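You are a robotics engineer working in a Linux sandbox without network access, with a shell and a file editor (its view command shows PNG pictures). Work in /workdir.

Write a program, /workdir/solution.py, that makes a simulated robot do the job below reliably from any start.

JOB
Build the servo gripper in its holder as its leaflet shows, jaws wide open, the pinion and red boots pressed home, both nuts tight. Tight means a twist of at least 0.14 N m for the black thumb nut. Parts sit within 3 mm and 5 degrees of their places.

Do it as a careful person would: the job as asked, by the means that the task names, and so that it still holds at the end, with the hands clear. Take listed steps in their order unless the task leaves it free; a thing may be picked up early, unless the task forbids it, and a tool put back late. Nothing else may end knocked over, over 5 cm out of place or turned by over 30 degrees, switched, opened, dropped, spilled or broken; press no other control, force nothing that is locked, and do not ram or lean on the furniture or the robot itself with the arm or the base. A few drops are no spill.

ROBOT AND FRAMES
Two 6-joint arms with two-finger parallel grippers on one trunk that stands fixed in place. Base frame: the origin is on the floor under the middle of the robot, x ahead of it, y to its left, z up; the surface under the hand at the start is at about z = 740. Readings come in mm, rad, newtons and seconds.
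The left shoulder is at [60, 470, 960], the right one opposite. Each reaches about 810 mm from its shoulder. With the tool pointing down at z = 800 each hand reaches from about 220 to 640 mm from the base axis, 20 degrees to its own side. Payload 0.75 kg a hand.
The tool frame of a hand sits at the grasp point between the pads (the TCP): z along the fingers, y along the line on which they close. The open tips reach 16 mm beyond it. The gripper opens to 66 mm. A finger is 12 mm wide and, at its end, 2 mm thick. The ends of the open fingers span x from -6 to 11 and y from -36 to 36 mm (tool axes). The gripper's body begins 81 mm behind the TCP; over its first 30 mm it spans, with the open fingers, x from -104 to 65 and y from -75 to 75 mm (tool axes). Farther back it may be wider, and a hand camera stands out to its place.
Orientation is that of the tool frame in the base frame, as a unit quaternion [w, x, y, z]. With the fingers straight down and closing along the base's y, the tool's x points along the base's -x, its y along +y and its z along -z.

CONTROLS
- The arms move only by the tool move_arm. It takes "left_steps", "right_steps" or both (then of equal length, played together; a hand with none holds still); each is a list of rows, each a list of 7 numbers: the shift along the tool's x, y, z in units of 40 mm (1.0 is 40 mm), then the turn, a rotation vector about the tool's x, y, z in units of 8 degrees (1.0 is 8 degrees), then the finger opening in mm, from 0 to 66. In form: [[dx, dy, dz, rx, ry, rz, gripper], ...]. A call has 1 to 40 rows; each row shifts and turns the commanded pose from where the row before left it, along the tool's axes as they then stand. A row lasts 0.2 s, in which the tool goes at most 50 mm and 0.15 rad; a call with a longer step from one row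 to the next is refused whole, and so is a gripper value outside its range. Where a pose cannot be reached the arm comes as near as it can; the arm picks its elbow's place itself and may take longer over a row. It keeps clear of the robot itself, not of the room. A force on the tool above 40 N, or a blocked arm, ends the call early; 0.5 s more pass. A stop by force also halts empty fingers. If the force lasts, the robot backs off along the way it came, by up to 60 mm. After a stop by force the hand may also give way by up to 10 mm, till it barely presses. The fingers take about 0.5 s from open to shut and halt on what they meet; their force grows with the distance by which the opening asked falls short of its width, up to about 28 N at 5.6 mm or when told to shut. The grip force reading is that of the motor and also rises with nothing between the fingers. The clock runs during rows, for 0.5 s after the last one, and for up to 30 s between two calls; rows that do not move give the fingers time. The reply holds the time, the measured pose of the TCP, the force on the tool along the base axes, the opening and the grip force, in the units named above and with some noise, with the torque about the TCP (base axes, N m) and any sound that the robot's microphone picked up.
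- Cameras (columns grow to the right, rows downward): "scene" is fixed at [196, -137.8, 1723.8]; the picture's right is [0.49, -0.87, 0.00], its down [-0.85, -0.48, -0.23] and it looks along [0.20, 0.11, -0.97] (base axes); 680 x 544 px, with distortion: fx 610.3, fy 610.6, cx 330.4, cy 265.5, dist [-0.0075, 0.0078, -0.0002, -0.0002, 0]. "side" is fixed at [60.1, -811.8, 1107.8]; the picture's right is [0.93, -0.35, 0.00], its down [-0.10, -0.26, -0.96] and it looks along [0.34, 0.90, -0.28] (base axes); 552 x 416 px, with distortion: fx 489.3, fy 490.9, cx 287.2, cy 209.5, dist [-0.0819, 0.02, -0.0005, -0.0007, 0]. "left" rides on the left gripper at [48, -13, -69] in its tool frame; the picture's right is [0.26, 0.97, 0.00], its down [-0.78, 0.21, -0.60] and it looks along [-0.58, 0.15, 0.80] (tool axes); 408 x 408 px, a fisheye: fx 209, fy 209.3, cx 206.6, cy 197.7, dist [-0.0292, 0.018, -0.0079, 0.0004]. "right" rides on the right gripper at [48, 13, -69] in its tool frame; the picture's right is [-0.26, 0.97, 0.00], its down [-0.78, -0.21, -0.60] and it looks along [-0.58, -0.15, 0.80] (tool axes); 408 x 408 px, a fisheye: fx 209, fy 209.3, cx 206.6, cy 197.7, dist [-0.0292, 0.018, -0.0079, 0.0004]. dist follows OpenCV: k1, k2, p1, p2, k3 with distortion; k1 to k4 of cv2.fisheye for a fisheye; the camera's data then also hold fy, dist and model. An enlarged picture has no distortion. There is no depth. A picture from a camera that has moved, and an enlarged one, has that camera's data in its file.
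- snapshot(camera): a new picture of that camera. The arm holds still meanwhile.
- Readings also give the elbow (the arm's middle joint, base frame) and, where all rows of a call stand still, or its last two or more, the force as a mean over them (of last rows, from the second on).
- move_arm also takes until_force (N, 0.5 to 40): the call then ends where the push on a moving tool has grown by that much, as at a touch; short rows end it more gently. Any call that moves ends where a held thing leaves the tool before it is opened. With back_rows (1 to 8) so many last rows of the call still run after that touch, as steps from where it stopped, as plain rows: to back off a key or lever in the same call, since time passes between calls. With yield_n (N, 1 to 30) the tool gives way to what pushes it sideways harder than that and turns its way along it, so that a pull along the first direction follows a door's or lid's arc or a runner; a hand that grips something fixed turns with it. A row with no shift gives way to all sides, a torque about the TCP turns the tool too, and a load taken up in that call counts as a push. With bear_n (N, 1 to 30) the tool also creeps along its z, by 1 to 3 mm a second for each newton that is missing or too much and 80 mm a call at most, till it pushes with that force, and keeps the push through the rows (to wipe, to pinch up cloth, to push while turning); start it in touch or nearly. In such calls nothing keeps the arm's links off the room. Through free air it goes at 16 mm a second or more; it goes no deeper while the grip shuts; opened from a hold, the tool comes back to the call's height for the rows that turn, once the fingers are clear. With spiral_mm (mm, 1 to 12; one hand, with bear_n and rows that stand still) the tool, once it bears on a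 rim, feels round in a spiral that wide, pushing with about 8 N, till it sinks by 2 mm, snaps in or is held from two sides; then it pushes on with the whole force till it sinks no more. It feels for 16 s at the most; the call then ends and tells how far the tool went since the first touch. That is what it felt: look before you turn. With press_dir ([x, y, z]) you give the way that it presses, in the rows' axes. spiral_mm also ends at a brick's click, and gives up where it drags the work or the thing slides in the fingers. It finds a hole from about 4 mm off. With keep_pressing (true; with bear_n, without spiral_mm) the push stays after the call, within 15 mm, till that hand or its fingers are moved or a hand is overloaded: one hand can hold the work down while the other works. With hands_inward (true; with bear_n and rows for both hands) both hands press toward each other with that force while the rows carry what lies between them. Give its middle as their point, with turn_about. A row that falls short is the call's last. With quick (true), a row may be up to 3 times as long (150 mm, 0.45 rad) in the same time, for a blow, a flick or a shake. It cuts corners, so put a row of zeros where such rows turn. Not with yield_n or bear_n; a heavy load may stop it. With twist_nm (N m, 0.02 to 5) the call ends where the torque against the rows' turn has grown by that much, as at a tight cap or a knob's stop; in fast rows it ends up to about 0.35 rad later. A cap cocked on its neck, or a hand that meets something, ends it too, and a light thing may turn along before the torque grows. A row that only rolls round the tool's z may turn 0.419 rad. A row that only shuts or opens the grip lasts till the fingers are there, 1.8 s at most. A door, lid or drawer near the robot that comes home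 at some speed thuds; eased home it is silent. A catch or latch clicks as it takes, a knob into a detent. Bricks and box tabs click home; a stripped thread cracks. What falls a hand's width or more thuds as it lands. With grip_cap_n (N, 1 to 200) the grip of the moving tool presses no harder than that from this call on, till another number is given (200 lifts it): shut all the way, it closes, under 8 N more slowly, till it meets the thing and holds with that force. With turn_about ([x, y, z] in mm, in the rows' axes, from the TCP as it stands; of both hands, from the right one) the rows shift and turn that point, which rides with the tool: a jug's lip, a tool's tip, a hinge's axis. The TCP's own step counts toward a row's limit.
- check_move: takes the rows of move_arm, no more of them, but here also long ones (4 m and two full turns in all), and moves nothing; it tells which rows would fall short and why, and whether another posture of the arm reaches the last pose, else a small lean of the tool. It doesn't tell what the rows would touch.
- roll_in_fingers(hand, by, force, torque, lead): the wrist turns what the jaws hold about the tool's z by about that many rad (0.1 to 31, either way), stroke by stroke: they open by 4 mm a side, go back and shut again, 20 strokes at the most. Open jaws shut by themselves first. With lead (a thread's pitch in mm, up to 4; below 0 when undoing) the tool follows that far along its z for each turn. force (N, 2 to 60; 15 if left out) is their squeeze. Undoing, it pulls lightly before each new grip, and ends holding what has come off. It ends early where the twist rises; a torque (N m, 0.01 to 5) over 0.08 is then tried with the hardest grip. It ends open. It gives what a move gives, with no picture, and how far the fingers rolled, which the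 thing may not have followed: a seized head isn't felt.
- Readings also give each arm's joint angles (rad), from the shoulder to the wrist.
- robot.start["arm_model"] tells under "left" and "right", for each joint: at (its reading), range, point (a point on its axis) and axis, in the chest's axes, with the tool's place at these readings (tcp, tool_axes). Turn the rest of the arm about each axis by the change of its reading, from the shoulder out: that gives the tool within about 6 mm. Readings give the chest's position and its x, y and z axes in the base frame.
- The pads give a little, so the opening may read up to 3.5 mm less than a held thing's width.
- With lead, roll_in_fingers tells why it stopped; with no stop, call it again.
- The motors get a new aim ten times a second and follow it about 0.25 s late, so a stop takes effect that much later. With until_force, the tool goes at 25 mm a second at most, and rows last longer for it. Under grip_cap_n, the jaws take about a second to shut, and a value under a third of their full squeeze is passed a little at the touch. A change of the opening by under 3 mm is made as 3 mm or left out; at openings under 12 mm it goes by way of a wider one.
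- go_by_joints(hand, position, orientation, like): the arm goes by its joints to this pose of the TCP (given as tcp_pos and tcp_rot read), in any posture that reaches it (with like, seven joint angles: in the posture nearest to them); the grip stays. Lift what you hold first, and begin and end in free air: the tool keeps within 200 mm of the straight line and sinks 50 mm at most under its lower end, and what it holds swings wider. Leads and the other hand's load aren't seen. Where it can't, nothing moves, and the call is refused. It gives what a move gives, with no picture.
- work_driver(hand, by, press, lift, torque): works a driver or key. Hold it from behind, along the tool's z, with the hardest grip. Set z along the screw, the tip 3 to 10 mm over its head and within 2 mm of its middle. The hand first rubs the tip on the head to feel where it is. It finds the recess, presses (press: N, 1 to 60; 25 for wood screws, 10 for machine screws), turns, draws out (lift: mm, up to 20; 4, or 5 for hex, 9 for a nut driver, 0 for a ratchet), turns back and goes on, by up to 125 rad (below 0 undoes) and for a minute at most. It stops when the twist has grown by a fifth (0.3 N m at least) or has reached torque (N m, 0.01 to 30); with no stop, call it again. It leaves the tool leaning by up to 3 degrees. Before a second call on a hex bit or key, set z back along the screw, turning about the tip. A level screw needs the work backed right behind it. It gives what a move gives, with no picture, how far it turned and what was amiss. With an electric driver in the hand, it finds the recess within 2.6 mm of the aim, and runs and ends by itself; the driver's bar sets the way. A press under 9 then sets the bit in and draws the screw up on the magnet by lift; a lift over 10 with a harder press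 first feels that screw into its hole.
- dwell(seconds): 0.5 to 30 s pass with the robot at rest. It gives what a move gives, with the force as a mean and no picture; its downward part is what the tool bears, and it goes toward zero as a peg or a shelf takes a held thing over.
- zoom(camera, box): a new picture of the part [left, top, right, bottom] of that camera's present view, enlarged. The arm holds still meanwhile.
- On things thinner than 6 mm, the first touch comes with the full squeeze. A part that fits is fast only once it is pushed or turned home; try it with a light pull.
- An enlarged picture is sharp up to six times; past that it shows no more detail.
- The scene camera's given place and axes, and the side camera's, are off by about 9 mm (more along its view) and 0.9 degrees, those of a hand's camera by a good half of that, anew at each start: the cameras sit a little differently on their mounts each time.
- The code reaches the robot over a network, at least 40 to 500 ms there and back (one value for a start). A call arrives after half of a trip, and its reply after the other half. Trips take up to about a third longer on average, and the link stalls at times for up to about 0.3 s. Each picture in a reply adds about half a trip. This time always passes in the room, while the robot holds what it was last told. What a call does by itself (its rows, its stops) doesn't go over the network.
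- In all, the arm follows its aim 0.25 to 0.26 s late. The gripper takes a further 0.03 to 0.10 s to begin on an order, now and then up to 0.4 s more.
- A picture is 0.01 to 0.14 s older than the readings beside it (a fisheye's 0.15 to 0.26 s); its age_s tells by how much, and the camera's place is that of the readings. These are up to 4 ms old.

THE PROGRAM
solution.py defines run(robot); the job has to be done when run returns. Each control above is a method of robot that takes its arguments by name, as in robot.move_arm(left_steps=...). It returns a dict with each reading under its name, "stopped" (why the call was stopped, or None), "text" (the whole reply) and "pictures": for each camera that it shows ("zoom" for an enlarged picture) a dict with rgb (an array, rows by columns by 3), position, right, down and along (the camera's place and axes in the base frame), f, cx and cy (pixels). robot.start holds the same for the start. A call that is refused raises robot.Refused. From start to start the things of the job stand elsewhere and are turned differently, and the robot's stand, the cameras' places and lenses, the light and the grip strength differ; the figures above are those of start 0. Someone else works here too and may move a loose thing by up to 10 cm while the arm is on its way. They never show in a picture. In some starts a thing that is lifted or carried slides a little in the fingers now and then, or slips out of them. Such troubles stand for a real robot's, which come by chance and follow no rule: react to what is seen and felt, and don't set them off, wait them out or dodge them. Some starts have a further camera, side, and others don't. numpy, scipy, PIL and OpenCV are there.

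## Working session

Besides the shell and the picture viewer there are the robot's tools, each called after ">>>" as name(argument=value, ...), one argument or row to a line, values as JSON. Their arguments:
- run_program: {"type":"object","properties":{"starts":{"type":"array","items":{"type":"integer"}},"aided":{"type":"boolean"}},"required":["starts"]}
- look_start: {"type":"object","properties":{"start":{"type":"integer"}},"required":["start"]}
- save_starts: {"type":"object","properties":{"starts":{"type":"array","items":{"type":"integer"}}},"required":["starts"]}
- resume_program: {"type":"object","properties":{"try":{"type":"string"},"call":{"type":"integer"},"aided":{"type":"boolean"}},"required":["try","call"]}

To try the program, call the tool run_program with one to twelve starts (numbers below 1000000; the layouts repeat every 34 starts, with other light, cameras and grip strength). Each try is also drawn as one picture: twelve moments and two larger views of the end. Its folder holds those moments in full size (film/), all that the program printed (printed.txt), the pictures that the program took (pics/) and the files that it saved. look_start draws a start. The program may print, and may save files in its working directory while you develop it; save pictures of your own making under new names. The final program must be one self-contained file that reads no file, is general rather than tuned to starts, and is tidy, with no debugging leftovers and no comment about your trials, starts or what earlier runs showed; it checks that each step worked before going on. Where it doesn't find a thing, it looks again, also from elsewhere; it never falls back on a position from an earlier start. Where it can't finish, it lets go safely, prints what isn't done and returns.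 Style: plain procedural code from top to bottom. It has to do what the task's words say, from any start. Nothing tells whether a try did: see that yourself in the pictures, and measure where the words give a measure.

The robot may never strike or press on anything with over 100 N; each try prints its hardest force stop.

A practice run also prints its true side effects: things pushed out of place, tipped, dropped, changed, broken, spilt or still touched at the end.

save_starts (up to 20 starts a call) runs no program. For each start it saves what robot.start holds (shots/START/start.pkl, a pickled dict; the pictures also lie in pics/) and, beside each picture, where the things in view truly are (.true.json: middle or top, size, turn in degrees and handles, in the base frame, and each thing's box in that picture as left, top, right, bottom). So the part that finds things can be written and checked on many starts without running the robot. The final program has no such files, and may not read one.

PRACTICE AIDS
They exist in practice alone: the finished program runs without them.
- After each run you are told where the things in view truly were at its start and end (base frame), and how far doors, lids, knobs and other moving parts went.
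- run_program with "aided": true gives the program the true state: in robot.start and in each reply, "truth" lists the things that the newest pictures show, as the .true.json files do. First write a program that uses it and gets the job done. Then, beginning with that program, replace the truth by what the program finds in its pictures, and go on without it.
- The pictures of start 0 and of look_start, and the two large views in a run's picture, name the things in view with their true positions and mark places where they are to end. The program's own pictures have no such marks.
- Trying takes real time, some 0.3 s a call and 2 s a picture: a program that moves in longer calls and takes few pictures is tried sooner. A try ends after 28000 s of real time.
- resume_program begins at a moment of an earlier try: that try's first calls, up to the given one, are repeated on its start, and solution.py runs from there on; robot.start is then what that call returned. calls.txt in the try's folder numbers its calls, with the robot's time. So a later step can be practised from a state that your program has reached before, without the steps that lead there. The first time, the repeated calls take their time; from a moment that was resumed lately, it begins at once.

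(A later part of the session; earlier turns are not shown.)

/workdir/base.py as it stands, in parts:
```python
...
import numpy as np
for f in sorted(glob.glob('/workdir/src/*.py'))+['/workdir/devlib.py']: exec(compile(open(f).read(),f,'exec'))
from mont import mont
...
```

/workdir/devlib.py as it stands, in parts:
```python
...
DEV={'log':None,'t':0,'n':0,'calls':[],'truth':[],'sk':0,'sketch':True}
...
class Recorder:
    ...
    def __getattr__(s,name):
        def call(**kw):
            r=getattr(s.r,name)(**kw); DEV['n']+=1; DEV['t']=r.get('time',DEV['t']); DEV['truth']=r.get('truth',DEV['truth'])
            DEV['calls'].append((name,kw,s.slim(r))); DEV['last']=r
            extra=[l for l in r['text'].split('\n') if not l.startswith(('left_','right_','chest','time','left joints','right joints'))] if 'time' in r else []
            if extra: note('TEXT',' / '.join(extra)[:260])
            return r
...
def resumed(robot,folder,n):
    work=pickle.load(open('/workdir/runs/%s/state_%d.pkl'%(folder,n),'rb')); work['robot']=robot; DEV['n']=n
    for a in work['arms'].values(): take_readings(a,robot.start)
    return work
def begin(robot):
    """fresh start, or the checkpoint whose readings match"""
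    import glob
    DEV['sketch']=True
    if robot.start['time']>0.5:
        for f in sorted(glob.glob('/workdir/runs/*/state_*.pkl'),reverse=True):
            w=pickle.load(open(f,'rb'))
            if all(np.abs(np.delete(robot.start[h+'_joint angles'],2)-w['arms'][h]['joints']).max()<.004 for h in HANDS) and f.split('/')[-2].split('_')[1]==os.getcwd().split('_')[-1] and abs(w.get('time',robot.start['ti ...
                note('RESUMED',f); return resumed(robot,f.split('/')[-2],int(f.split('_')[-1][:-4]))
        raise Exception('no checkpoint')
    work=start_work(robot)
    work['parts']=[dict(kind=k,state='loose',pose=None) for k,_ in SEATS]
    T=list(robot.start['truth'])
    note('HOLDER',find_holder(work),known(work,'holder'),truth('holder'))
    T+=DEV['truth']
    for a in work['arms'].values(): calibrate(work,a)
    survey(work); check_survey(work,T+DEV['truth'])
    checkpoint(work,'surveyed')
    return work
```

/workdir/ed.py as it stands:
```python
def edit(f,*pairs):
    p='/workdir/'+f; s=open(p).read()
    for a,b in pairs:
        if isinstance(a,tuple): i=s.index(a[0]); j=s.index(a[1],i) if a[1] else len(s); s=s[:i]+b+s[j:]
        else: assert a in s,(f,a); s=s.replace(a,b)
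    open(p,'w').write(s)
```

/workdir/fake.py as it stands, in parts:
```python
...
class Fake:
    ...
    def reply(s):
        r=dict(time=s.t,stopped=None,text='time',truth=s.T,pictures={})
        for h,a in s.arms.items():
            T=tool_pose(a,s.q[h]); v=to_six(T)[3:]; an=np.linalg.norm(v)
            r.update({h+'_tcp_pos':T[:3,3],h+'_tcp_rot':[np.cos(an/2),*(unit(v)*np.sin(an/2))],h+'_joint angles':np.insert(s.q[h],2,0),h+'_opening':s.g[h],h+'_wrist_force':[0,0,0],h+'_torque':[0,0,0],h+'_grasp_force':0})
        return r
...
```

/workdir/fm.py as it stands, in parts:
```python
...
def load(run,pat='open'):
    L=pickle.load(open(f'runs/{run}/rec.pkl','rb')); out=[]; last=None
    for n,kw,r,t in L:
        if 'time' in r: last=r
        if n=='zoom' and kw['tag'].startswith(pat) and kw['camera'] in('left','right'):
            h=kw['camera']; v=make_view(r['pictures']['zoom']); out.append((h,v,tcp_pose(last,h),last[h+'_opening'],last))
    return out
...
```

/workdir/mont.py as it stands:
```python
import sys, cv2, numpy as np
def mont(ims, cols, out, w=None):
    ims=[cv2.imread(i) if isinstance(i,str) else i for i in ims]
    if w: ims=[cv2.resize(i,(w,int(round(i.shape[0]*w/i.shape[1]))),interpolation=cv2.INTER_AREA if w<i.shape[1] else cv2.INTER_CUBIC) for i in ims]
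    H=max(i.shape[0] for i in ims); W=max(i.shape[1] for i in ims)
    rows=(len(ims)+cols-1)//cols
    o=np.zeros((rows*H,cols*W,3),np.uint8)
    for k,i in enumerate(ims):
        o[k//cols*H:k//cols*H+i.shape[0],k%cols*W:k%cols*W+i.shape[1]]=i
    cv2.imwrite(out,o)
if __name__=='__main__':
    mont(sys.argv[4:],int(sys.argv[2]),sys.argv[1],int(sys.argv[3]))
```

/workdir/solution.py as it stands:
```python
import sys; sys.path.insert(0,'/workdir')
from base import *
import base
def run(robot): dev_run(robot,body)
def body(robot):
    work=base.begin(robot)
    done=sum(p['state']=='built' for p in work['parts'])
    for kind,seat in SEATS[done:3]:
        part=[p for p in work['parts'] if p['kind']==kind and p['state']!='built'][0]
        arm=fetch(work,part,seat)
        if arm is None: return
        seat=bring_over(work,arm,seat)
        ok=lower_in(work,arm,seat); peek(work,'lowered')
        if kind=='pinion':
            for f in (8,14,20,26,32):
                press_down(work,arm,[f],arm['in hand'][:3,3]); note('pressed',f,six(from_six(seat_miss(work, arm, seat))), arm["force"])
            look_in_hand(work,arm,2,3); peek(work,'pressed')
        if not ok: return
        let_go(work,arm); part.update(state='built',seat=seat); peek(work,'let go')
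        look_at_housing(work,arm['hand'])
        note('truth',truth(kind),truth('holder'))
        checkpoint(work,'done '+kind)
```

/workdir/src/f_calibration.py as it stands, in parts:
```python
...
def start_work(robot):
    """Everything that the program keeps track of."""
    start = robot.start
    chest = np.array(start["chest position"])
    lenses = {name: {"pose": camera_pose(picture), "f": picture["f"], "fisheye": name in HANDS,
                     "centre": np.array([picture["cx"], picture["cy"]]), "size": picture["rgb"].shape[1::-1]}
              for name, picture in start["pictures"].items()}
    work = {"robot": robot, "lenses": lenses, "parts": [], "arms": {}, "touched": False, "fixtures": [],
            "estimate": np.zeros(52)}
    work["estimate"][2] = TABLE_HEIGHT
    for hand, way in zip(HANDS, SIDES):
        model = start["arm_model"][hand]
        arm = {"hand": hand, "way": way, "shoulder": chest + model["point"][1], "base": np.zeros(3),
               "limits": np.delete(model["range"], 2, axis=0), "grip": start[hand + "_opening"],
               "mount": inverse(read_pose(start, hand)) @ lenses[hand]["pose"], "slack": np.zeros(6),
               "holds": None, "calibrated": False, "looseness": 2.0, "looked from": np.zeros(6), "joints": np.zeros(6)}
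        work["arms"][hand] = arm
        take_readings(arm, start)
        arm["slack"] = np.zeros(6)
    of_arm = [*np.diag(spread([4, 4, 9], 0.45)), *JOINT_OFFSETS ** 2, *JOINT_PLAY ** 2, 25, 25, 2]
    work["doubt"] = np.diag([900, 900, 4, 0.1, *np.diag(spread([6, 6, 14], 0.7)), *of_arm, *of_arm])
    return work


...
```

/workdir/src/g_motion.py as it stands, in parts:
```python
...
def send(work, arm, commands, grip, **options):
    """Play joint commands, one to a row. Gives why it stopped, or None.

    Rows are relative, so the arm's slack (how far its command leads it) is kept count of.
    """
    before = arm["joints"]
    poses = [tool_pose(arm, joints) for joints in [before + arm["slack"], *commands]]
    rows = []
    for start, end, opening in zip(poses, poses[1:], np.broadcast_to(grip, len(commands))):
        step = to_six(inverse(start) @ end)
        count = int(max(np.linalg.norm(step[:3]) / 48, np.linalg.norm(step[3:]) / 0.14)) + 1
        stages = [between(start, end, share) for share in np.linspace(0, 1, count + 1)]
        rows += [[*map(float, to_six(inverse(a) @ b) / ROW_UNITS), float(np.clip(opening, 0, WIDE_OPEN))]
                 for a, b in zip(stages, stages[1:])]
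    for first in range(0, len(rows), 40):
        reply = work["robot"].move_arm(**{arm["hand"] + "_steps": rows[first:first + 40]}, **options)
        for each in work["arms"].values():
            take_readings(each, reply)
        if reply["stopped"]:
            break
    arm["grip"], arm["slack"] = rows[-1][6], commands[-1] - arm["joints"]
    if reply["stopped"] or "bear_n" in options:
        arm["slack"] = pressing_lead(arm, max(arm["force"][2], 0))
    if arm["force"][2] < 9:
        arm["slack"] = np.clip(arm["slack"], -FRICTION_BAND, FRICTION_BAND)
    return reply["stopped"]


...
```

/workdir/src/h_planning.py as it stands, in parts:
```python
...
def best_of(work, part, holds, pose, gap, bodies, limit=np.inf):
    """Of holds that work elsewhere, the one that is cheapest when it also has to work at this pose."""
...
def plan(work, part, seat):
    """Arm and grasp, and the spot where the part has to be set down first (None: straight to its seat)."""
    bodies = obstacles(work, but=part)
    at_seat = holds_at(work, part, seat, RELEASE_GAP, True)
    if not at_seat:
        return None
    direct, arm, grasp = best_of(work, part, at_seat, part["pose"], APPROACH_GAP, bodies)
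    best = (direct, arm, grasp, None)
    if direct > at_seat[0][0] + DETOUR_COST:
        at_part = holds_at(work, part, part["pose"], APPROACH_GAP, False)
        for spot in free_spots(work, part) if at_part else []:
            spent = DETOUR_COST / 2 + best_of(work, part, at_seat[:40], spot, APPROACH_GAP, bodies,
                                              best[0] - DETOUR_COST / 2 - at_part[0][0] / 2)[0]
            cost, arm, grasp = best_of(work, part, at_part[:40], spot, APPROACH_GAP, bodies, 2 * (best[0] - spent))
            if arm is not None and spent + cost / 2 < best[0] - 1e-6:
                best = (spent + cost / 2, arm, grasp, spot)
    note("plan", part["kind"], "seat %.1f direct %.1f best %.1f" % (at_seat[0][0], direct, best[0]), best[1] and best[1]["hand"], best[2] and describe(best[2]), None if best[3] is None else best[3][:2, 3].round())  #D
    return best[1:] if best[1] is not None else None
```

```bash
cd /workdir; cut -c1-170 runs/019*/log.txt
```

```text
0 0 RESUMED /workdir/runs/018_start3/state_91.pkl
91 0 plan plate seat 0.7 direct inf best 10.1 right at [48. 0. 10.] z [-0. -0.64 -0.77] x [-0. 0.77 -0.64] [545. -45.]
95 127 refine right found 0.52 n 1188 surprise 0.2 [0.5 1.5 -0.1 0. 0.1 0.2]
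95 127 part plate [0.6 1.2 0. ] 0.2 z 0.0
97 131 sink 14 [-0.4 -0.4 -0.2] [-0. 0.1 -0.2] [-12. -12. 4.]
98 132 sink 5 [0. -1. -1.9] [-0.2 0. -0.2] [-5. -6. 5.]
99 133 sink 0 [0.3 -0.1 1.3] [-0.1 -0. -0.2] [-6. -9. 4.]
100 133 refine right found 0.49 n 637 surprise 0.3 [-0.4 -0. 0.2 0.1 0.1 -0. ]
100 133 part plate [0.1 -0. 0. ] 0.0 z 0.1
101 134 gripped 2.5 3.5 [([598.0, -35.0, 746.0], -62.0, 0, [740.0, 753.0])]
101 134 slip [0.2 1. -1.8 -0.2 0.4 -0.3]
103 136 in hand found 0.53 n 554 [-0.8 0.2 0.1 -0.3 0.1 0.3]
106 141 in hand found 0.51 n 562 [0. -0.1 0.2 -0.3 -0.1 0.2]
107 143 sink 12 [-0.9 -1.5 -2.3] [-0.2 0.4 0.2] [-4. -4. 4.]
108 144 sink 4 [-1. -1.4 -2.4] [-0.3 0.7 0. ] [2. 1. 4.]
109 145 sink -2.5 [-1.8 0.6 -3.9] [0.2 0.7 1.1] [-5. -5. 8.]
111 148 opened [0.1 -0.1 0. ] [0. 1. 1.]
112 149 drawn off [2.8 0.5 5.6] [7. 6. -9.]
113 150 plan plate seat 0.7 direct 2.8 best 2.8 left at [30. 0. 10.] z [-0.57 0. -0.82] x [-0.82 0. 0.57] None
117 164 refine left found 0.69 n 623 surprise 0.2 [1.2 -1.2 0.3 0. -0.1 -0.5]
117 164 part plate [0.9 -1.1 0. ] -0.5 z 0.0
119 168 sink 14 [0.5 -1.4 1.2] [0.2 -0.3 0. ] [-3. 2. 4.]
120 169 sink 5 [0.8 -1.6 2. ] [0.3 -0.4 0.1] [-7. 8. 4.]
121 169 sink 0 [-0.3 -0.2 0.8] [0.7 -0. 0.3] [-7. 9. 5.]
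122 169 refine left found 0.65 n 1182 surprise 0.2 [-0.3 -0.1 -0.1 0.2 0. -0. ]
122 169 part plate [-0.1 -0.1 0. ] -0.0 z -0.0
123 171 gripped 48.3 49.2 [([550.0, -50.0, 747.0], -32.0, 0, [740.0, 753.0])]
123 171 slip [-2. 1. -1.1 0.8 -1.1 0.5]
125 173 in hand found 0.64 n 1141 [1.4 0.1 0.2 0.9 0.5 0.3]
129 186 in hand found 0.66 n 1167 [-0. 0. 0.1 -0.1 -0. -0. ]
130 186 refine left found 0.00 n 0 surprise 0.0 [0. 0. 0. 0. 0. 0.]
131 188 sink 11 [1.7 -1.3 2.2] [-0. -0.9 0.2] [-9. 3. 2.]
132 188 in hand found 0.66 n 1139 [-0. -0. -0. 0. 0. 0.1]
133 188 refine left found 0.00 n 0 surprise 0.0 [0. 0. 0. 0. 0. 0.]
134 189 sink 5 [1. -0.7 0.8] [0. -0.7 0.4] [-5. 3. 3.]
134 189  aim [1.96 -1.14] [0. -0.7 0.4] h 4.2
135 190  aim [-0.12 -0.37] [0.3 -0.2 0.3] h 4.7
136 191  aim [-0.59 0.84] [0.8 -0.2 0.1] h 6.8
137 192  aim [-0.61 0.26] [0.6 -0.3 -0.1] h 5.5
138 193  aim [-0.53 0.24] [0.5 -0.3 -0. ] h 5.4
139 194  aim [-0.41 0.08] [0.5 -0.4 -0.1] h 5.1
140 194  aim [1.63 0.16] [0.6 -0.4 0.6] h 5.1
141 195  aim [-0.18 0.21] [0.7 -0.2 0.1] h 4.3
142 196 peck (0, 0) 3.0 [-0.2 0.2 -0.9 -0.7 -0.2 0.1] [-10. 4. 2.]
143 197 peck (0, 0) 4.5 [-0.1 -1.2 -4.8 -1.1 -0.1 -0.1] [-11. 4. 2.]
145 197 in hand found 0.65 n 1140 [0. -0. -0. -0. -0. 0.]
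146 197 refine left found 0.00 n 0 surprise 0.0 [0. 0. 0. 0. 0. 0.]
146 197 entered [-0.1 -1.2 23.2 -1.1 -0. -0.1]
147 199 sink 18.202431322718567 [0.8 0.1 0.7] [0. -1. 0.4] [-8. 4. 2.]
148 200 sink 13.202431322718567 [1. -0.3 1.4] [-0.1 -1.3 0.4] [-12. 5. 2.]
149 201 sink 8.202431322718567 [0.8 -0.4 1.2] [-0.2 -1.5 0.3] [-12. 4. 3.]
150 202 sink 3.2024313227185672 [-1. 0.5 -1.3] [-0.1 -0.5 0.6] [-2. 3. 4.]
151 202 sink -1.7975686772814328 [-0.6 1. -2.6] [-0. -0.7 0.3] [-9. 4. 6.]
151 202 lowered [1. 0.6 0.8 -0.7 0. -0.3] [-9.1 3.8 5.9]
154 205 opened [-0.4 -0. -0.2] [-6. 2. -0.]
155 206 drawn off [-0.5 -0.2 2.2] [2. -0. -7.]
158 208 refine left found 0.66 n 671 surprise 0.8 [0.8 0.1 0.2 -0.1 -0. -0.3]
158 208 truth [([536.0, 95.0, 792.0], -90.0, 0, [785.0, 798.0])] [([536.0, 95.0, 778.0], -90.0, 0, [744.0, 813.0])]
158 208 CHECKPOINT done plate cpu 7
158 208 plan pinion seat 0.2 direct 0.2 best 0.2 left at [0. 0. 17.] z [0.26 0. -0.97] x [-0.97 0. -0.26] None
160 213 refine left found 0.61 n 126 surprise 16.2 [-0.4 1.3 1.5 0.2 0.2 30. ]
160 213 part pinion [-0.2 1.3 0. ] 30.0 z 0.6
161 213 refine left found 0.58 n 126 surprise 1.5 [-0.3 -0.2 1.1 0.1 0.2 0. ]
161 213 part pinion [0.2 0. 0. ] 0.0 z 0.7
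164 225 sink 14 [-1.9 1.3 -2.1] [0.4 -0.1 0.4] [-3. 6. 4.]
165 227 sink 5 [0.1 -0.2 0.9] [-0.2 -0.7 0.1] [-4. 8. 3.]
166 228 sink 0 [0. 0.1 -0.2] [-0.1 -0.7 -0.1] [-4. 5. 4.]
167 228 refine left found 0.58 n 122 surprise 2.6 [0.7 1.3 -0.2 0.6 -0.1 -0. ]
167 228 part pinion [0.5 0.2 0. ] 0.0 z 0.1
168 229 gripped 10.4 12 [([314.0, -39.0, 753.0], -87.0, 0, [740.0, 765.0])]
168 229 slip [1.7 0.6 0.6 -0.7 0.3 0.2]
170 231 in hand found 0.57 n 75 [0.5 -0.1 -1.4 -0.5 0.6 0.2]
173 236 in hand found 0.56 n 81 [0.1 -0.3 -0. 0.4 0.2 2.1]
174 236 refine left found 0.58 n 572 surprise 0.8 [-0.7 0.6 0.3 0. 0.1 0.1]
175 238 sink 11 [0.6 -1. 4.1] [-0.1 -0.9 0.4] [2. -2. 3.]
176 238 in hand found 0.54 n 79 [-0.1 -0. 0.1 0.2 -0.1 0.1]
177 238 refine left found 0.57 n 525 surprise 0.3 [0.1 0.2 0. -0. 0. -0. ]
178 239 sink 5 [1.2 -1.6 1.7] [-0.1 -1.2 0. ] [-10. 7. 2.]
178 239  aim [1.91 -2.15] [-0.1 -1.2 0. ] h 3.3
179 240  aim [-0.5 -0.07] [0.6 -0.7 -0.9] h 3.7
180 240  aim [-0.96 -0.37] [0.6 -0.7 -1.6] h 3.7
181 241  aim [-0.7 0.07] [0.5 -0.5 -0.3] h 3.7
182 242  aim [0.47 0.39] [0.7 -0.9 -0.5] h 3.9
183 243  aim [0.03 0.01] [0.4 -0.6 0.8] h 3.8
184 244 peck (0, 0) 3.0 [-0. 0. 0.9 -0.7 -0.2 -0.8] [-3. 2. 4.]
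185 245 peck (0, 0) 4.5 [-0.8 -0.9 -2.9 -1. 0. -0.8] [-5. 4. 5.]
186 246 peck (0, 0) 6.0 [-0.7 -0.8 -3.1 -1. 0. -0.8] [-12. 8. 7.]
188 246 in hand found 0.56 n 81 [0.1 -0. -0.1 0.3 1.5 0. ]
189 246 refine left found 0.54 n 481 surprise 0.1 [-0.1 -0.1 -0. -0.1 0. 0.1]
189 246 entered [-1. -1.2 1.6 -2.2 0.9 -1. ]
190 248 sink -3.4124243322831447 [-0.3 0.1 -4.6] [-0.4 -2.2 0.2] [-9. 7. 13.]
190 248 lowered [0.1 0.3 1.3 -2.2 0.4 -0.2] [-8.6 6.9 12.9]
192 249 TEXT heard: snap
192 249 pressed 8 [-0.1 -0.4 -0.8 -2.4 0.5 -0.4] [-2.1 2.2 16.9]
193 250 pressed 14 [-0.5 -1.2 -3.6 -2.5 0.7 -0.8] [-7.3 4.9 22.3]
194 252 pressed 20 [-0.7 -1.1 -3.8 -2.6 1. -1.1] [-13. 9.5 28.5]
195 253 pressed 26 [-0.9 -1.3 -3.9 -2.7 1.2 -1.3] [-15.2 11. 33.4]
196 254 TEXT stops so far: 1, the hardest at 40 N / stopped in row 3 (left hand): the force on the tool passed its limit at 40 N (the readings are from after the stop); t
196 254 pressed 32 [-0.7 -1.5 -3.9 -2.5 1.5 -1.5] [0.9 -1.1 1.7]
197 254 in hand found 0.60 n 74 [-0.8 0. -4. -0.7 -2.3 0.1]
199 255 TEXT stops so far: 1, the hardest at 40 N
200 256 TEXT stops so far: 1, the hardest at 40 N
200 256 opened [0.4 0.6 -0.7] [-1. 1. -1.]
201 257 TEXT stops so far: 1, the hardest at 40 N
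201 257 drawn off [1.5 -1.4 2.8] [4. -4. -6.]
202 259 TEXT stops so far: 1, the hardest at 40 N
204 259 refine left found 0.59 n 644 surprise 0.2 [-0.2 -0.3 -0.2 -0.1 0. -0. ]
204 259 truth [([536.0, 95.0, 798.0], -32.0, 0, [785.0, 810.0])] [([535.0, 95.0, 778.0], -90.0, 0, [744.0, 813.0])]
204 259 CHECKPOINT done pinion cpu 10
204 259 END cpu 10
```

```bash
cd /workdir && ls runs/019_start3/dbg | tail -32 | tr '\n' ' '; python3 - <<'E'
import pickle
c=pickle.load(open('runs/019_start3/rec.pkl','rb'))
r=c[192-91][2]; print({k:v for k,v in r.items() if not k.startswith(('left','right','truth','chest'))})
print(c[196-91][2]['stopped'])
print([t for t in c[-1][2]['truth'] if t['name'] in('pinion','guide plate')])
E
cd runs/019_start3/dbg; python3 /workdir/mont.py /workdir/v/a.png 4 400 0132* 0144* 0176* 0187* 0197* 0198* 0203* 0204*
```

```text
0100_002_refine.jpg 0103_003_in_hand.jpg 0106_004_in_hand.jpg 0117_005_refine.jpg 0122_006_refine.jpg 0125_007_in_hand.jpg 0129_008_in_hand.jpg 0130_009_refine.jpg 0132_010_in_hand.jpg 0133_011_refine.jpg 0144_012_peek_peck.jpg 0145_013_in_hand.jpg 0146_014_refine.jpg 0152_015_peek_lowered.jpg 0157_016_peek_let_go.jpg 0158_017_refine.jpg 0160_018_refine.jpg 0161_019_refine.jpg 0167_020_refine.jpg 0170_021_in_hand.jpg 0173_022_in_hand.jpg 0174_023_refine.jpg 0176_024_in_hand.jpg 0177_025_refine.jpg 0187_026_peek_peck.jpg 0188_027_in_hand.jpg 0189_028_refine.jpg 0191_029_peek_lowered.jpg 0197_030_in_hand.jpg 0198_031_peek_pressed.jpg 0203_032_peek_let_go.jpg 0204_033_refine.jpg {'stopped': None, 'text': "time: 249.2\nleft_tcp_pos: [539.8, 98.6, 818.2]\nleft_tcp_rot: [0.105, 0.343, 0.93, -0.079]\nleft_wrist_force: [-2.1, 2.2, 16.9]\nleft_torque: [0.05, -0.17, -0.03]\nleft_opening: 10.8\nleft_grasp_force: 24.2\nleft_joint angles: [0.628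, 0.899, 0.0, 0.974, 0.11, 1.026, -0.126]\nleft_elbow: [279.9, 310.0, 1100.1]\nright_tcp_pos: [290.5, -474.9, 1030.3]\nright_tcp_rot: [0.013, 0.024, 1.0, -0.001]\nright_wrist_force: [0.7, 0.8, 0.1]\nright_torque: [-0.02, 0.0, 0.0]\nright_opening: 65.7\nright_grasp_force: 0.1\nright_joint angles: [-0.019, -0.438, 0.0, 2.098, -0.002, 1.456, 0.028]\nright_elbow: [-13.0, -469.0, 1257.0]\nleft joints allow a turn about the tool's z of: [2.793, -3.142]\nchest position: [-0.2, -0.1, 959.9]\nchest axes: [[1.0, 0.0, 0.0003], [0.0, 1.0, 0.0], [-0.0003, 0.0, 1.0]]\nheard: snap", 'time': 249.2, 'heard': 'snap', 'pictures': {}}
stopped in row 3 (left hand): the force on the tool passed its limit at 40 N (the readings are from after the stop); the commanded pose is now the measured one
[{'name': 'guide plate', 'centre': [536.0, 95.0, 792.0], 'size': [100.0, 84.0, 12.0], 'yaw': -90.0, 'tilt': 0, 'foot_top_z': [785.0, 798.0]}, {'name': 'pinion', 'centre': [536.0, 95.0, 798.0], 'size': [23.0, 23.0, 25.0], 'yaw': -32.0, 'tilt': 0, 'foot_top_z': [785.0, 810.0]}]
```

View /workdir/v/a.png

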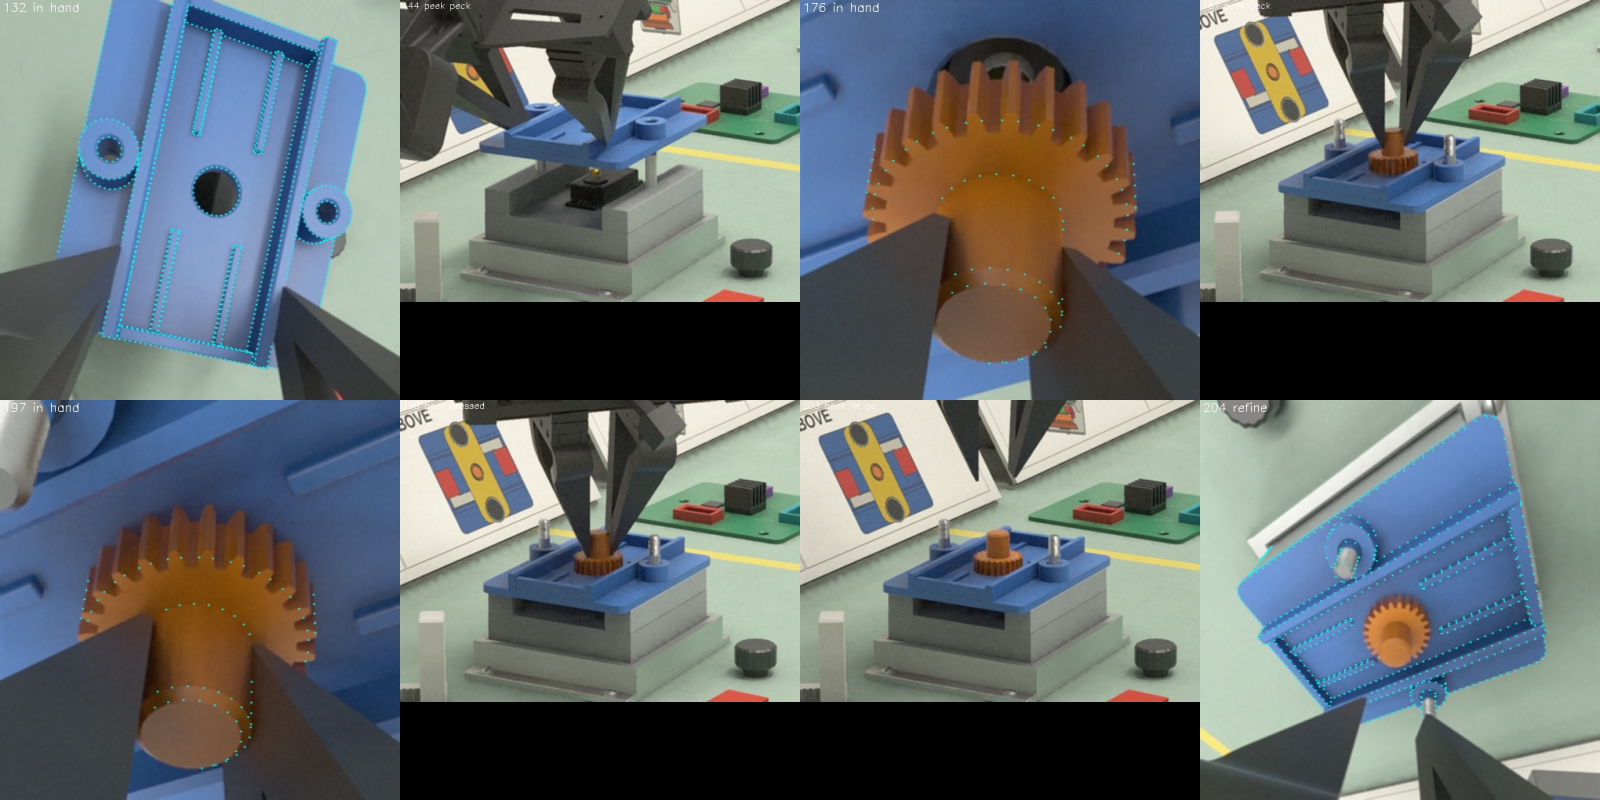

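```bash
cd /workdir && python3 - <<'E'
from ed import edit
edit('src/g_motion.py',('''        if reply["stopped"]:
            break
''','''        work["heard"] += reply.get("heard") or ""
        if reply["stopped"]:
            break
'''))
edit('src/f_calibration.py',('"fixtures": [],','"fixtures": [], "heard": "",'))
edit('devlib.py',("work['robot']=robot; DEV['n']=n","work['robot']=robot; DEV['n']=n; work.setdefault('heard','')"),("if not l.startswith(('left_'","if not l.startswith(('stops so far','left_'"))
edit('solution.py',('SEATS[done:3]','SEATS[done:6]'))
edit('src/h_planning.py',('''            cost, arm, grasp = best_of(work, part, at_part[:40]''','''            if spent == np.inf:
                continue
            cost, arm, grasp = best_of(work, part, at_part[:40]'''))
E
```

```text
(no output)
```

>>> resume_program(
  try="019_start3",
  call=204,
  aided=true,
)

```text
start 3: the program crashed; ended at 260 s after 0 calls; force stops 1, the hardest at 40 N; side effects: none; picture: runs/020_start3/film.png
truly, at the start (base frame, mm): gripper servo middle [372.0, 76.0, 761.0], turned -143.0 degrees; guide plate middle [597.0, -35.0, 746.0], turned -62.0 degrees; gripper cover middle [371.0, 242.0, 744.0], turned 56.0 degrees; rack jaw middle [595.0, 208.0, 765.0], turned -149.0 degrees; rack jaw middle [428.0, -77.0, 765.0], turned -157.0 degrees; pinion middle [314.0, -39.0, 752.0], turned -87.0 degrees; finger boot middle [421.0, 164.0, 749.0], turned -95.0 degrees; black thumb nut middle [304.0, 151.0, 748.0], turned -122.0 degrees; finger boot middle [513.0, 234.0, 749.0], turned 177.0 degrees; black thumb nut middle [452.0, 77.0, 748.0], turned 27.0 degrees; battery middle [336.0, -175.0, 747.0], turned -93.0 degrees; battery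 middle [378.0, -175.0, 747.0], turned -86.0 degrees; yellow gear motor middle [455.0, -175.0, 751.0], turned -90.0 degrees; rover wheel middle [456.0, -255.0, 771.0], turned 0.0 degrees; bumper middle [353.0, -285.0, 749.0], turned -96.0 degrees; gripper housing middle [535.0, 95.0, 778.0], turned -90.0 degrees
truly, at the end (base frame, mm): gripper servo middle [536.0, 85.0, 769.0], turned -90.0 degrees; guide plate middle [535.0, 95.0, 792.0], turned -90.0 degrees; gripper cover middle [371.0, 242.0, 744.0], turned 56.0 degrees; rack jaw middle [595.0, 208.0, 765.0], turned -149.0 degrees; rack jaw middle [428.0, -77.0, 765.0], turned -157.0 degrees; pinion middle [536.0, 95.0, 798.0], turned -30.0 degrees; finger boot middle [421.0, 164.0, 749.0], turned -95.0 degrees; black thumb nut middle [304.0, 151.0, 748.0], turned -122.0 degrees; finger boot middle [513.0, 234.0, 749.0], turned 177.0 degrees; black thumb nut middle [452.0, 77.0, 748.0], turned 27.0 degrees; gripper housing middle [535.0, 95.0, 778.0], turned -90.0 degrees; leaflet middle [790.0, 33.0, 873.0], turned -92.0 degrees; spacer sleeve middle [360.0, -470.0, 754.0], turned 90.0 degrees; spacer sleeve middle [366.0, -420.0, 754.0], turned 90.0 degrees; yellow gear motor middle [455.0, -175.0, 751.0], turned -90.0 degrees; spacer sleeve middle [360.0, -370.0, 754.0], turned 90.0 degrees
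Traceback (most recent call last):
  File "solution.py", line 4, in run
    def run(robot): dev_run(robot,body)
                    ~~~~~~~^^^^^^^^^^^^
  File "/workdir/devlib.py", line 55, in dev_run
    try: body(rec)
         ~~~~^^^^^
  File "solution.py", line 6, in body
    work=base.begin(robot)
  File "/workdir/devlib.py", line 91, in begin
    raise Exception('no checkpoint')
Exception: no checkpoint
```

```bash
cd /workdir; cut -c1-170 runs/020*/log.txt
```

```text
0 0 Traceback (most recent call last):
 File "/workdir/devlib.py", line 55, in dev_run
 try: body(rec)
 ~~~~^^^^^
 File "solution.py", line 6, in body
 work=base.begin(robot)
 File "/workdir/devlib.py", line 91, in begin
 raise Exception('no checkpoint')
Exception: no checkpoint

0 0 END cpu 1
```

```bash
cd /workdir && python3 - <<'E'
from ed import edit
edit('devlib.py',("max()<.004 for","max()<.05 for"))
E
```

```text
(no output)
```

>>> resume_program(
  try="019_start3",
  call=204,
  aided=true,
)

```text
start 3: the program ran to its end; ended at 427 s after 137 calls; force stops 0; side effects: none; picture: runs/021_start3/film.png
truly, at the start (base frame, mm): gripper servo middle [372.0, 76.0, 761.0], turned -143.0 degrees; guide plate middle [597.0, -35.0, 746.0], turned -62.0 degrees; gripper cover middle [371.0, 242.0, 744.0], turned 56.0 degrees; rack jaw middle [595.0, 208.0, 765.0], turned -149.0 degrees; rack jaw middle [428.0, -77.0, 765.0], turned -157.0 degrees; pinion middle [314.0, -39.0, 752.0], turned -87.0 degrees; finger boot middle [421.0, 164.0, 749.0], turned -95.0 degrees; black thumb nut middle [304.0, 151.0, 748.0], turned -122.0 degrees; finger boot middle [513.0, 234.0, 749.0], turned 177.0 degrees; black thumb nut middle [452.0, 77.0, 748.0], turned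 27.0 degrees; battery middle [336.0, -175.0, 747.0], turned -93.0 degrees; battery middle [378.0, -175.0, 747.0], turned -86.0 degrees; yellow gear motor middle [455.0, -175.0, 751.0], turned -90.0 degrees; rover wheel middle [456.0, -255.0, 771.0], turned 0.0 degrees; bumper middle [353.0, -285.0, 749.0], turned -96.0 degrees; gripper housing middle [535.0, 95.0, 778.0], turned -90.0 degrees
truly, at the end (base frame, mm): guide plate middle [535.0, 95.0, 792.0], turned -89.0 degrees; gripper cover middle [536.0, 95.0, 802.0], turned -89.0 degrees; rack jaw middle [541.0, 80.0, 814.0], turned -89.0 degrees; rack jaw middle [529.0, 110.0, 814.0], turned 91.0 degrees; pinion middle [535.0, 95.0, 798.0], turned -29.0 degrees; finger boot middle [421.0, 164.0, 749.0], turned -95.0 degrees; black thumb nut middle [304.0, 151.0, 748.0], turned -122.0 degrees; finger boot middle [513.0, 234.0, 749.0], turned 177.0 degrees; black thumb nut middle [452.0, 77.0, 748.0], turned 27.0 degrees; gripper housing middle [535.0, 95.0, 778.0], turned -90.0 degrees; spacer sleeve middle [360.0, -470.0, 754.0], turned 90.0 degrees; leaflet middle [790.0, 33.0, 873.0], turned -92.0 degrees; spacer sleeve middle [366.0, -420.0, 754.0], turned 90.0 degrees; yellow gear motor middle [455.0, -175.0, 751.0], turned -90.0 degrees; spacer sleeve middle [360.0, -370.0, 754.0], turned 90.0 degrees; battery middle [378.0, -175.0, 747.0], turned -86.0 degrees
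```

```bash
cd /workdir; cut -c1-170 runs/021*/log.txt
```

```text
0 0 RESUMED /workdir/runs/019_start3/state_204.pkl
204 0 plan rack seat 0.8 direct 0.8 best 0.8 left at [0. 0. 26.] z [0. 0.5 -0.87] x [-0. 0.87 0.5 ] None
206 266 refine left found 0.64 n 192 surprise 0.3 [-0.1 0.5 -0. -0. 0.2 -0.1]
206 266 part rack [0.2 0.5 0. ] -0.1 z 0.1
208 270 sink 14 [-2.2 0.3 -0.7] [0.2 0.1 -0.1] [-6. 2. 4.]
209 270 sink 5 [-1.5 -1. 0.6] [-0.1 -0.2 -0.2] [-8. 3. 3.]
210 271 sink 0 [-0.9 0.3 -1.3] [0.1 -0.2 0.1] [-1. 1. 5.]
211 271 refine left found 0.62 n 212 surprise 0.3 [-0.2 -0.5 -0.4 -0. 0.1 -0.2]
211 271 part rack [-0.1 -0.3 0. ] -0.2 z -0.2
212 273 gripped 11.0 12 [([595.0, 208.0, 765.0], -149.0, 0, [740.0, 790.0]), ([428.0, -77.0, 765.0], -157.0, 0, [740.0, 790.0])]
212 273 slip [-1. 0.7 1. 0.2 -0. 0.2]
214 275 in hand found 0.58 n 194 [-0.1 0. -0.4 0. -0.2 0.1]
218 288 in hand found 0.62 n 194 [-0. 0. 0.1 0. 0.2 -0.1]
219 288 refine left found 0.65 n 299 surprise 0.3 [0. 0.3 0.6 0. 0. -0. ]
220 289 sink 11 [-0.5 -0.4 -1.1] [-0.8 0.2 0.1] [2. -1. 4.]
221 289 in hand found 0.63 n 194 [-0. 0. -0. -0. -0. 0.1]
222 289 refine left found 0.65 n 317 surprise 0.5 [-0.1 -0. 0.3 -0. 0. 0. ]
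223 291 sink 5 [-0.1 1.1 -0.8] [-0.4 0.2 0. ] [1. -1. 5.]
223 291  aim [0.87 -0. ] [-0.4 0.2 0. ] h 5.8
224 292  aim [-0.01 -0.41] [-0.5 0.3 -0.1] h 4.5
225 292  aim [-0.14 -0.38] [-0.5 0.3 -0.1] h 4.4
226 293  aim [-0.15 -0.27] [-0.5 0.3 -0.1] h 4.3
227 294 peck (0, 0) 3.0 [0.5 0.1 -4.3 0.2 0.8 0.2] [-4. 5. 2.]
229 294 in hand found 0.63 n 194 [0. 0. -0. -0. -0. -0.]
230 294 refine left found 0.63 n 364 surprise 0.2 [0.2 0.2 0.1 -0. -0. 0.2]
230 294 entered [0.4 -0.2 4.7 0.2 0.8 0. ]
231 296 sink -0.33835303100071457 [0.5 -0.1 -0.3] [-1. 0. 0.] [-5. 5. 3.]
231 296 lowered [-0.1 -0.5 -0. 0. 1. -0. ] [-5.1 5.4 3.3]
234 298 opened [0.5 0.3 0.3] [2. -2. -1.]
235 299 drawn off [-0.2 -0.7 0.7] [13. -13. -6.]
238 301 refine left found 0.62 n 345 surprise 0.2 [0.2 0. -0.2 -0. -0. 0. ]
238 301 truth [([541.0, 80.0, 814.0], -90.0, 0, [789.0, 839.0]), ([428.0, -77.0, 765.0], -157.0, 0, [740.0, 790.0])] [([535.0, 95.0, 778.0], -90.0, 0, [744.0, 813.0])]
238 301 CHECKPOINT done rack cpu 2
238 301 plan rack seat 0.2 direct inf best 2.7 right at [0. 0. 24.] z [0. 0. -1.] x [1. 0. 0.] [325. -4.]
241 314 refine right found 0.56 n 263 surprise 0.6 [0.6 0.2 0.1 -0.1 -0.3 0.1]
241 314 part rack [0. 0.5 0. ] 0.1 z -0.0
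243 316 sink 14 [0.3 0.3 -0.3] [-0.1 0.1 -0.1] [-0. 1. 4.]
244 317 sink 5 [1.3 0.5 1.4] [0.2 -0.1 -0.2] [-4. -4. 4.]
245 318 sink 0 [1.3 0.7 1.7] [0.3 -0.2 -0.2] [-5. -5. 3.]
246 318 refine right found 0.54 n 246 surprise 0.4 [0.2 -0. -0.5 -0. -0.1 -0. ]
246 318 part rack [-0.2 -0. 0. ] -0.0 z -0.3
247 319 gripped 15.0 16 [([541.0, 80.0, 814.0], -90.0, 0, [789.0, 839.0]), ([429.0, -78.0, 765.0], -157.0, 0, [740.0, 790.0])]
247 319 slip [-0.7 0.7 -1.8 -0.3 -0.2 0.2]
249 321 in hand found 0.58 n 201 [-0.3 0.1 -0.1 -0.4 -0.2 0. ]
252 326 in hand found 0.60 n 201 [-0. -0. 0.1 0. 0. 0. ]
253 328 sink 12 [-0.1 1.8 3.4] [0.7 -0.3 -0.3] [-4. -5. 3.]
254 328 sink 4 [-0.3 1.7 0.6] [0.7 -0.3 0.1] [-3. -5. 3.]
255 329 sink -2.5 [-1.6 -1.7 -3.7] [-0.3 0. -0. ] [-2. -3. 8.]
257 331 opened [-0.2 -0.2 -0.2] [-4. -8. -0.]
258 332 drawn off [0.3 -0.2 1.8] [8. 14. -4.]
259 334 plan rack seat 0.2 direct 0.2 best 0.2 left at [0. 0. 25.] z [-0.26 0. -0.97] x [-0.97 0. 0.26] None
263 346 refine left found 0.54 n 239 surprise 0.7 [3. 2.4 -0.2 0.1 -0.1 -0.3]
263 346 part rack [2.8 2.2 0. ] -0.3 z -0.1
264 346 refine left found 0.54 n 238 surprise 0.0 [-0.1 -0.2 0. 0. -0. 0. ]
264 346 part rack [-0.1 -0.1 0. ] 0.0 z 0.0
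266 350 sink 14 [-0.2 0.9 -0.8] [0.3 -0.5 -0.1] [-1. 0. 3.]
267 351 sink 5 [-1. 0.3 0.2] [0.2 -0.7 -0. ] [-0. 1. 3.]
268 352 sink 0 [-1. 0.7 -0.2] [-0. -0. 0.3] [0. -0. 3.]
269 352 refine left found 0.59 n 279 surprise 0.2 [-0.6 -0.2 -0.1 0. -0. -0. ]
269 352 part rack [-0.4 -0.2 0. ] -0.0 z -0.0
270 353 gripped 15.0 16 [([541.0, 80.0, 814.0], -90.0, 0, [789.0, 839.0]), ([355.0, -3.0, 765.0], -158.0, 0, [740.0, 790.0])]
270 353 slip [-0.2 -0.8 -1.2 -0.1 0. -0.3]
272 355 in hand found 0.60 n 232 [0.4 0.1 0.3 0.1 0.1 -0.5]
276 367 in hand found 0.65 n 229 [-0.1 -0. -0. -0.1 -1.1 0.6]
277 367 refine left found 0.61 n 379 surprise 0.6 [0.5 -0.7 0.3 -0.1 -0.1 0.1]
278 368 sink 11 [-0.1 2. -0.8] [-0.2 -0.6 0.4] [2. -0. 4.]
279 368 in hand found 0.62 n 229 [0. -0.1 -0.1 0. -0. -0. ]
280 368 refine left found 0.63 n 361 surprise 0.7 [0.3 0.2 -0.1 -0. 0. 0. ]
281 370 sink 5 [0.7 -1. 3.1] [-0.7 -1.3 0.2] [-7. 4. 3.]
281 370  aim [1.15 -1.27] [-0.7 -1.3 0.2] h 1.9
282 371  aim [1.03 -1.25] [-0.8 -1.4 -0. ] h 0.9
283 371  aim [-0.98 0.68] [-0.1 -0.8 0. ] h 2.3
284 372  aim [-0.06 0.02] [-0.2 -0.8 0.2] h 2.6
285 373 peck (0, 0) 3.0 [-0.4 -1.4 -0.7 -1.4 0.5 -0.3] [-11. 6. 2.]
286 374 peck (0, 0) 4.5 [-1.1 -1.4 -4.8 -1.8 0.7 0.3] [-8. 5. 1.]
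288 374 in hand found 0.59 n 229 [-0. 0. 0. -0. -0. -0.1]
289 374 refine left found 0.61 n 397 surprise 1.1 [-0.3 -0.8 0.2 -0. 0. 0.3]
289 374 entered [-0.9 -0.6 4.1 -1.8 0.7 0.1]
290 376 sink -0.8649777842416029 [-0.5 -0.4 -1.1] [-0.5 -1.6 0.4] [-10. 5. 5.]
290 376 lowered [-0.4 0.5 0.3 -1.6 0.6 -0.4] [-9.9 5.2 5.1]
293 378 opened [-0.2 0.1 -0.3] [-7. 3. -2.]
294 379 drawn off [-1.3 0.8 -1.1] [12. -8. -4.]
297 381 refine left found 0.62 n 410 surprise 0.0 [-0.1 0. -0.1 0. 0. -0. ]
297 381 truth [([541.0, 81.0, 814.0], -90.0, 0, [789.0, 839.0]), ([529.0, 110.0, 814.0], 91.0, 0, [789.0, 839.0])] [([535.0, 95.0, 778.0], -90.0, 0, [744.0, 813.0])]
297 381 CHECKPOINT done rack cpu 6
297 381 plan cover seat 1.0 direct 1.1 best 1.1 left at [0. 27. 4.] z [-0. -0.17 -0.98] x [-0. -0.98 0.17] None
299 387 refine left found 0.88 n 234 surprise 0.9 [0.2 1.7 -0.1 0.3 -0.1 -0. ]
299 387 part cover [0.1 1.2 0. ] -0.0 z -0.1
301 390 sink 14 [0.5 -0.7 0.9] [0.2 -0.2 -0.2] [-2. 1. 4.]
302 392 sink 5 [2.2 -0.4 1.5] [-0.1 -0.5 -0. ] [-5. 3. 4.]
303 392 sink 0 [0.9 0.3 1.1] [0.2 -0.2 -0.1] [-7. 4. 3.]
304 392 refine left found 0.86 n 220 surprise 1.3 [0.1 0. -0.3 0.3 -0.2 -0.1]
304 392 part cover [-0.1 -0.2 0. ] -0.0 z -0.2
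305 394 gripped 35.3 36 [([371.0, 242.0, 744.0], 55.0, 0, [740.0, 748.0])]
305 394 slip [-0. 0.6 -1.2 -0.3 -0. 0.1]
307 396 in hand found 0.85 n 187 [-0.1 -0. -0.2 -0.8 0. 0.4]
310 404 in hand found 0.85 n 199 [-0.3 -0. 0.2 0.1 -6.3 -0.4]
311 404 refine left found 0.58 n 195 surprise 0.1 [-0.2 0. 0.1 -0. 0. 0. ]
312 406 sink 11 [-0.6 -0.4 -0.3] [0.1 0. -0.2] [14. -13. -4.]
313 406 in hand found 0.85 n 192 [0. 0. -0.1 0. -0. 0. ]
314 406 refine left found 0.59 n 183 surprise 0.1 [0. -0.1 0. -0. -0. 0.1]
315 408 sink 5 [0.3 -1.3 0.8] [-0.2 -0.2 -0.2] [-0. 0. 3.]
315 408  aim [1.01 -2.02] [-0.2 -0.2 -0.2] h 4.2
316 409  aim [-0.09 -0.61] [-0.2 0.1 0.5] h 4.7
317 409  aim [-0.57 0.38] [0.3 0.3 0. ] h 4.7
318 410  aim [1.7 0.1] [0.2 -0.3 -0.1] h 2.5
319 411  aim [-1.1 -0.5] [0. 0.5 0.1] h 3.7
320 412  aim [-0.78 1.19] [0.7 0.4 -0.3] h 3.4
321 413  aim [0.04 1.14] [0.5 0.2 -0. ] h 3.0
322 413  aim [1.06 -1.85] [-0.4 -0.1 -0.1] h 2.5
323 414  aim [-0.59 -0.52] [-0.1 0.4 0.1] h 3.1
324 415  aim [-0.93 0.71] [0.2 0.5 0.3] h 3.4
325 416  aim [0.98 -0.03] [0. -0.1 0.1] h 2.3
326 417  aim [-0.46 0.18] [0.1 0.3 0.1] h 2.9
327 418 peck (0, 0) 3.0 [0.3 0.6 -1.2 0.2 0.1 -0. ] [-0. 2. 3.]
328 419 peck (0, 0) 4.5 [0.5 0.8 -2.3 0.2 0. -0.1] [-4. 5. 4.]
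329 420 peck (0, 0) 6.0 [-0.4 -0.1 -8.2 -0.1 0.4 -0.1] [-1. 1. 2.]
331 420 in hand found 0.85 n 193 [0. -0. -0. -0. 0. -0.]
332 420 refine left found 0.52 n 224 surprise 0.9 [-0.1 -0. 0.5 -0. -0. 0.3]
332 420 entered [-0.3 -0.1 7.5 -0.1 0.4 -0.3]
333 421 sink 2.5274739308245557 [0.5 -0.3 1.7] [-0.4 -0.4 0.1] [-5. 5. 3.]
334 422 sink -2.4725260691754443 [-0.2 0.4 -2.8] [-0.1 -0.2 -0.1] [-8. 8. 7.]
334 422 lowered [0.5 0.2 0.4 -0.2 0.1 0.1] [-8. 8.5 7. ]
337 424 opened [0.3 0.3 0.4] [2. -4. -0.]
338 425 drawn off [0.1 -0.6 2.3] [13. -13. -3.]
341 427 refine left found 0.58 n 375 surprise 1.1 [0.5 -0. 0. -0. -0. 0.1]
341 427 truth [([536.0, 95.0, 802.0], -89.0, 0, [798.0, 806.0])] [([535.0, 95.0, 778.0], -90.0, 0, [744.0, 813.0])]
341 427 CHECKPOINT done cover cpu 9
341 427 END cpu 9
```

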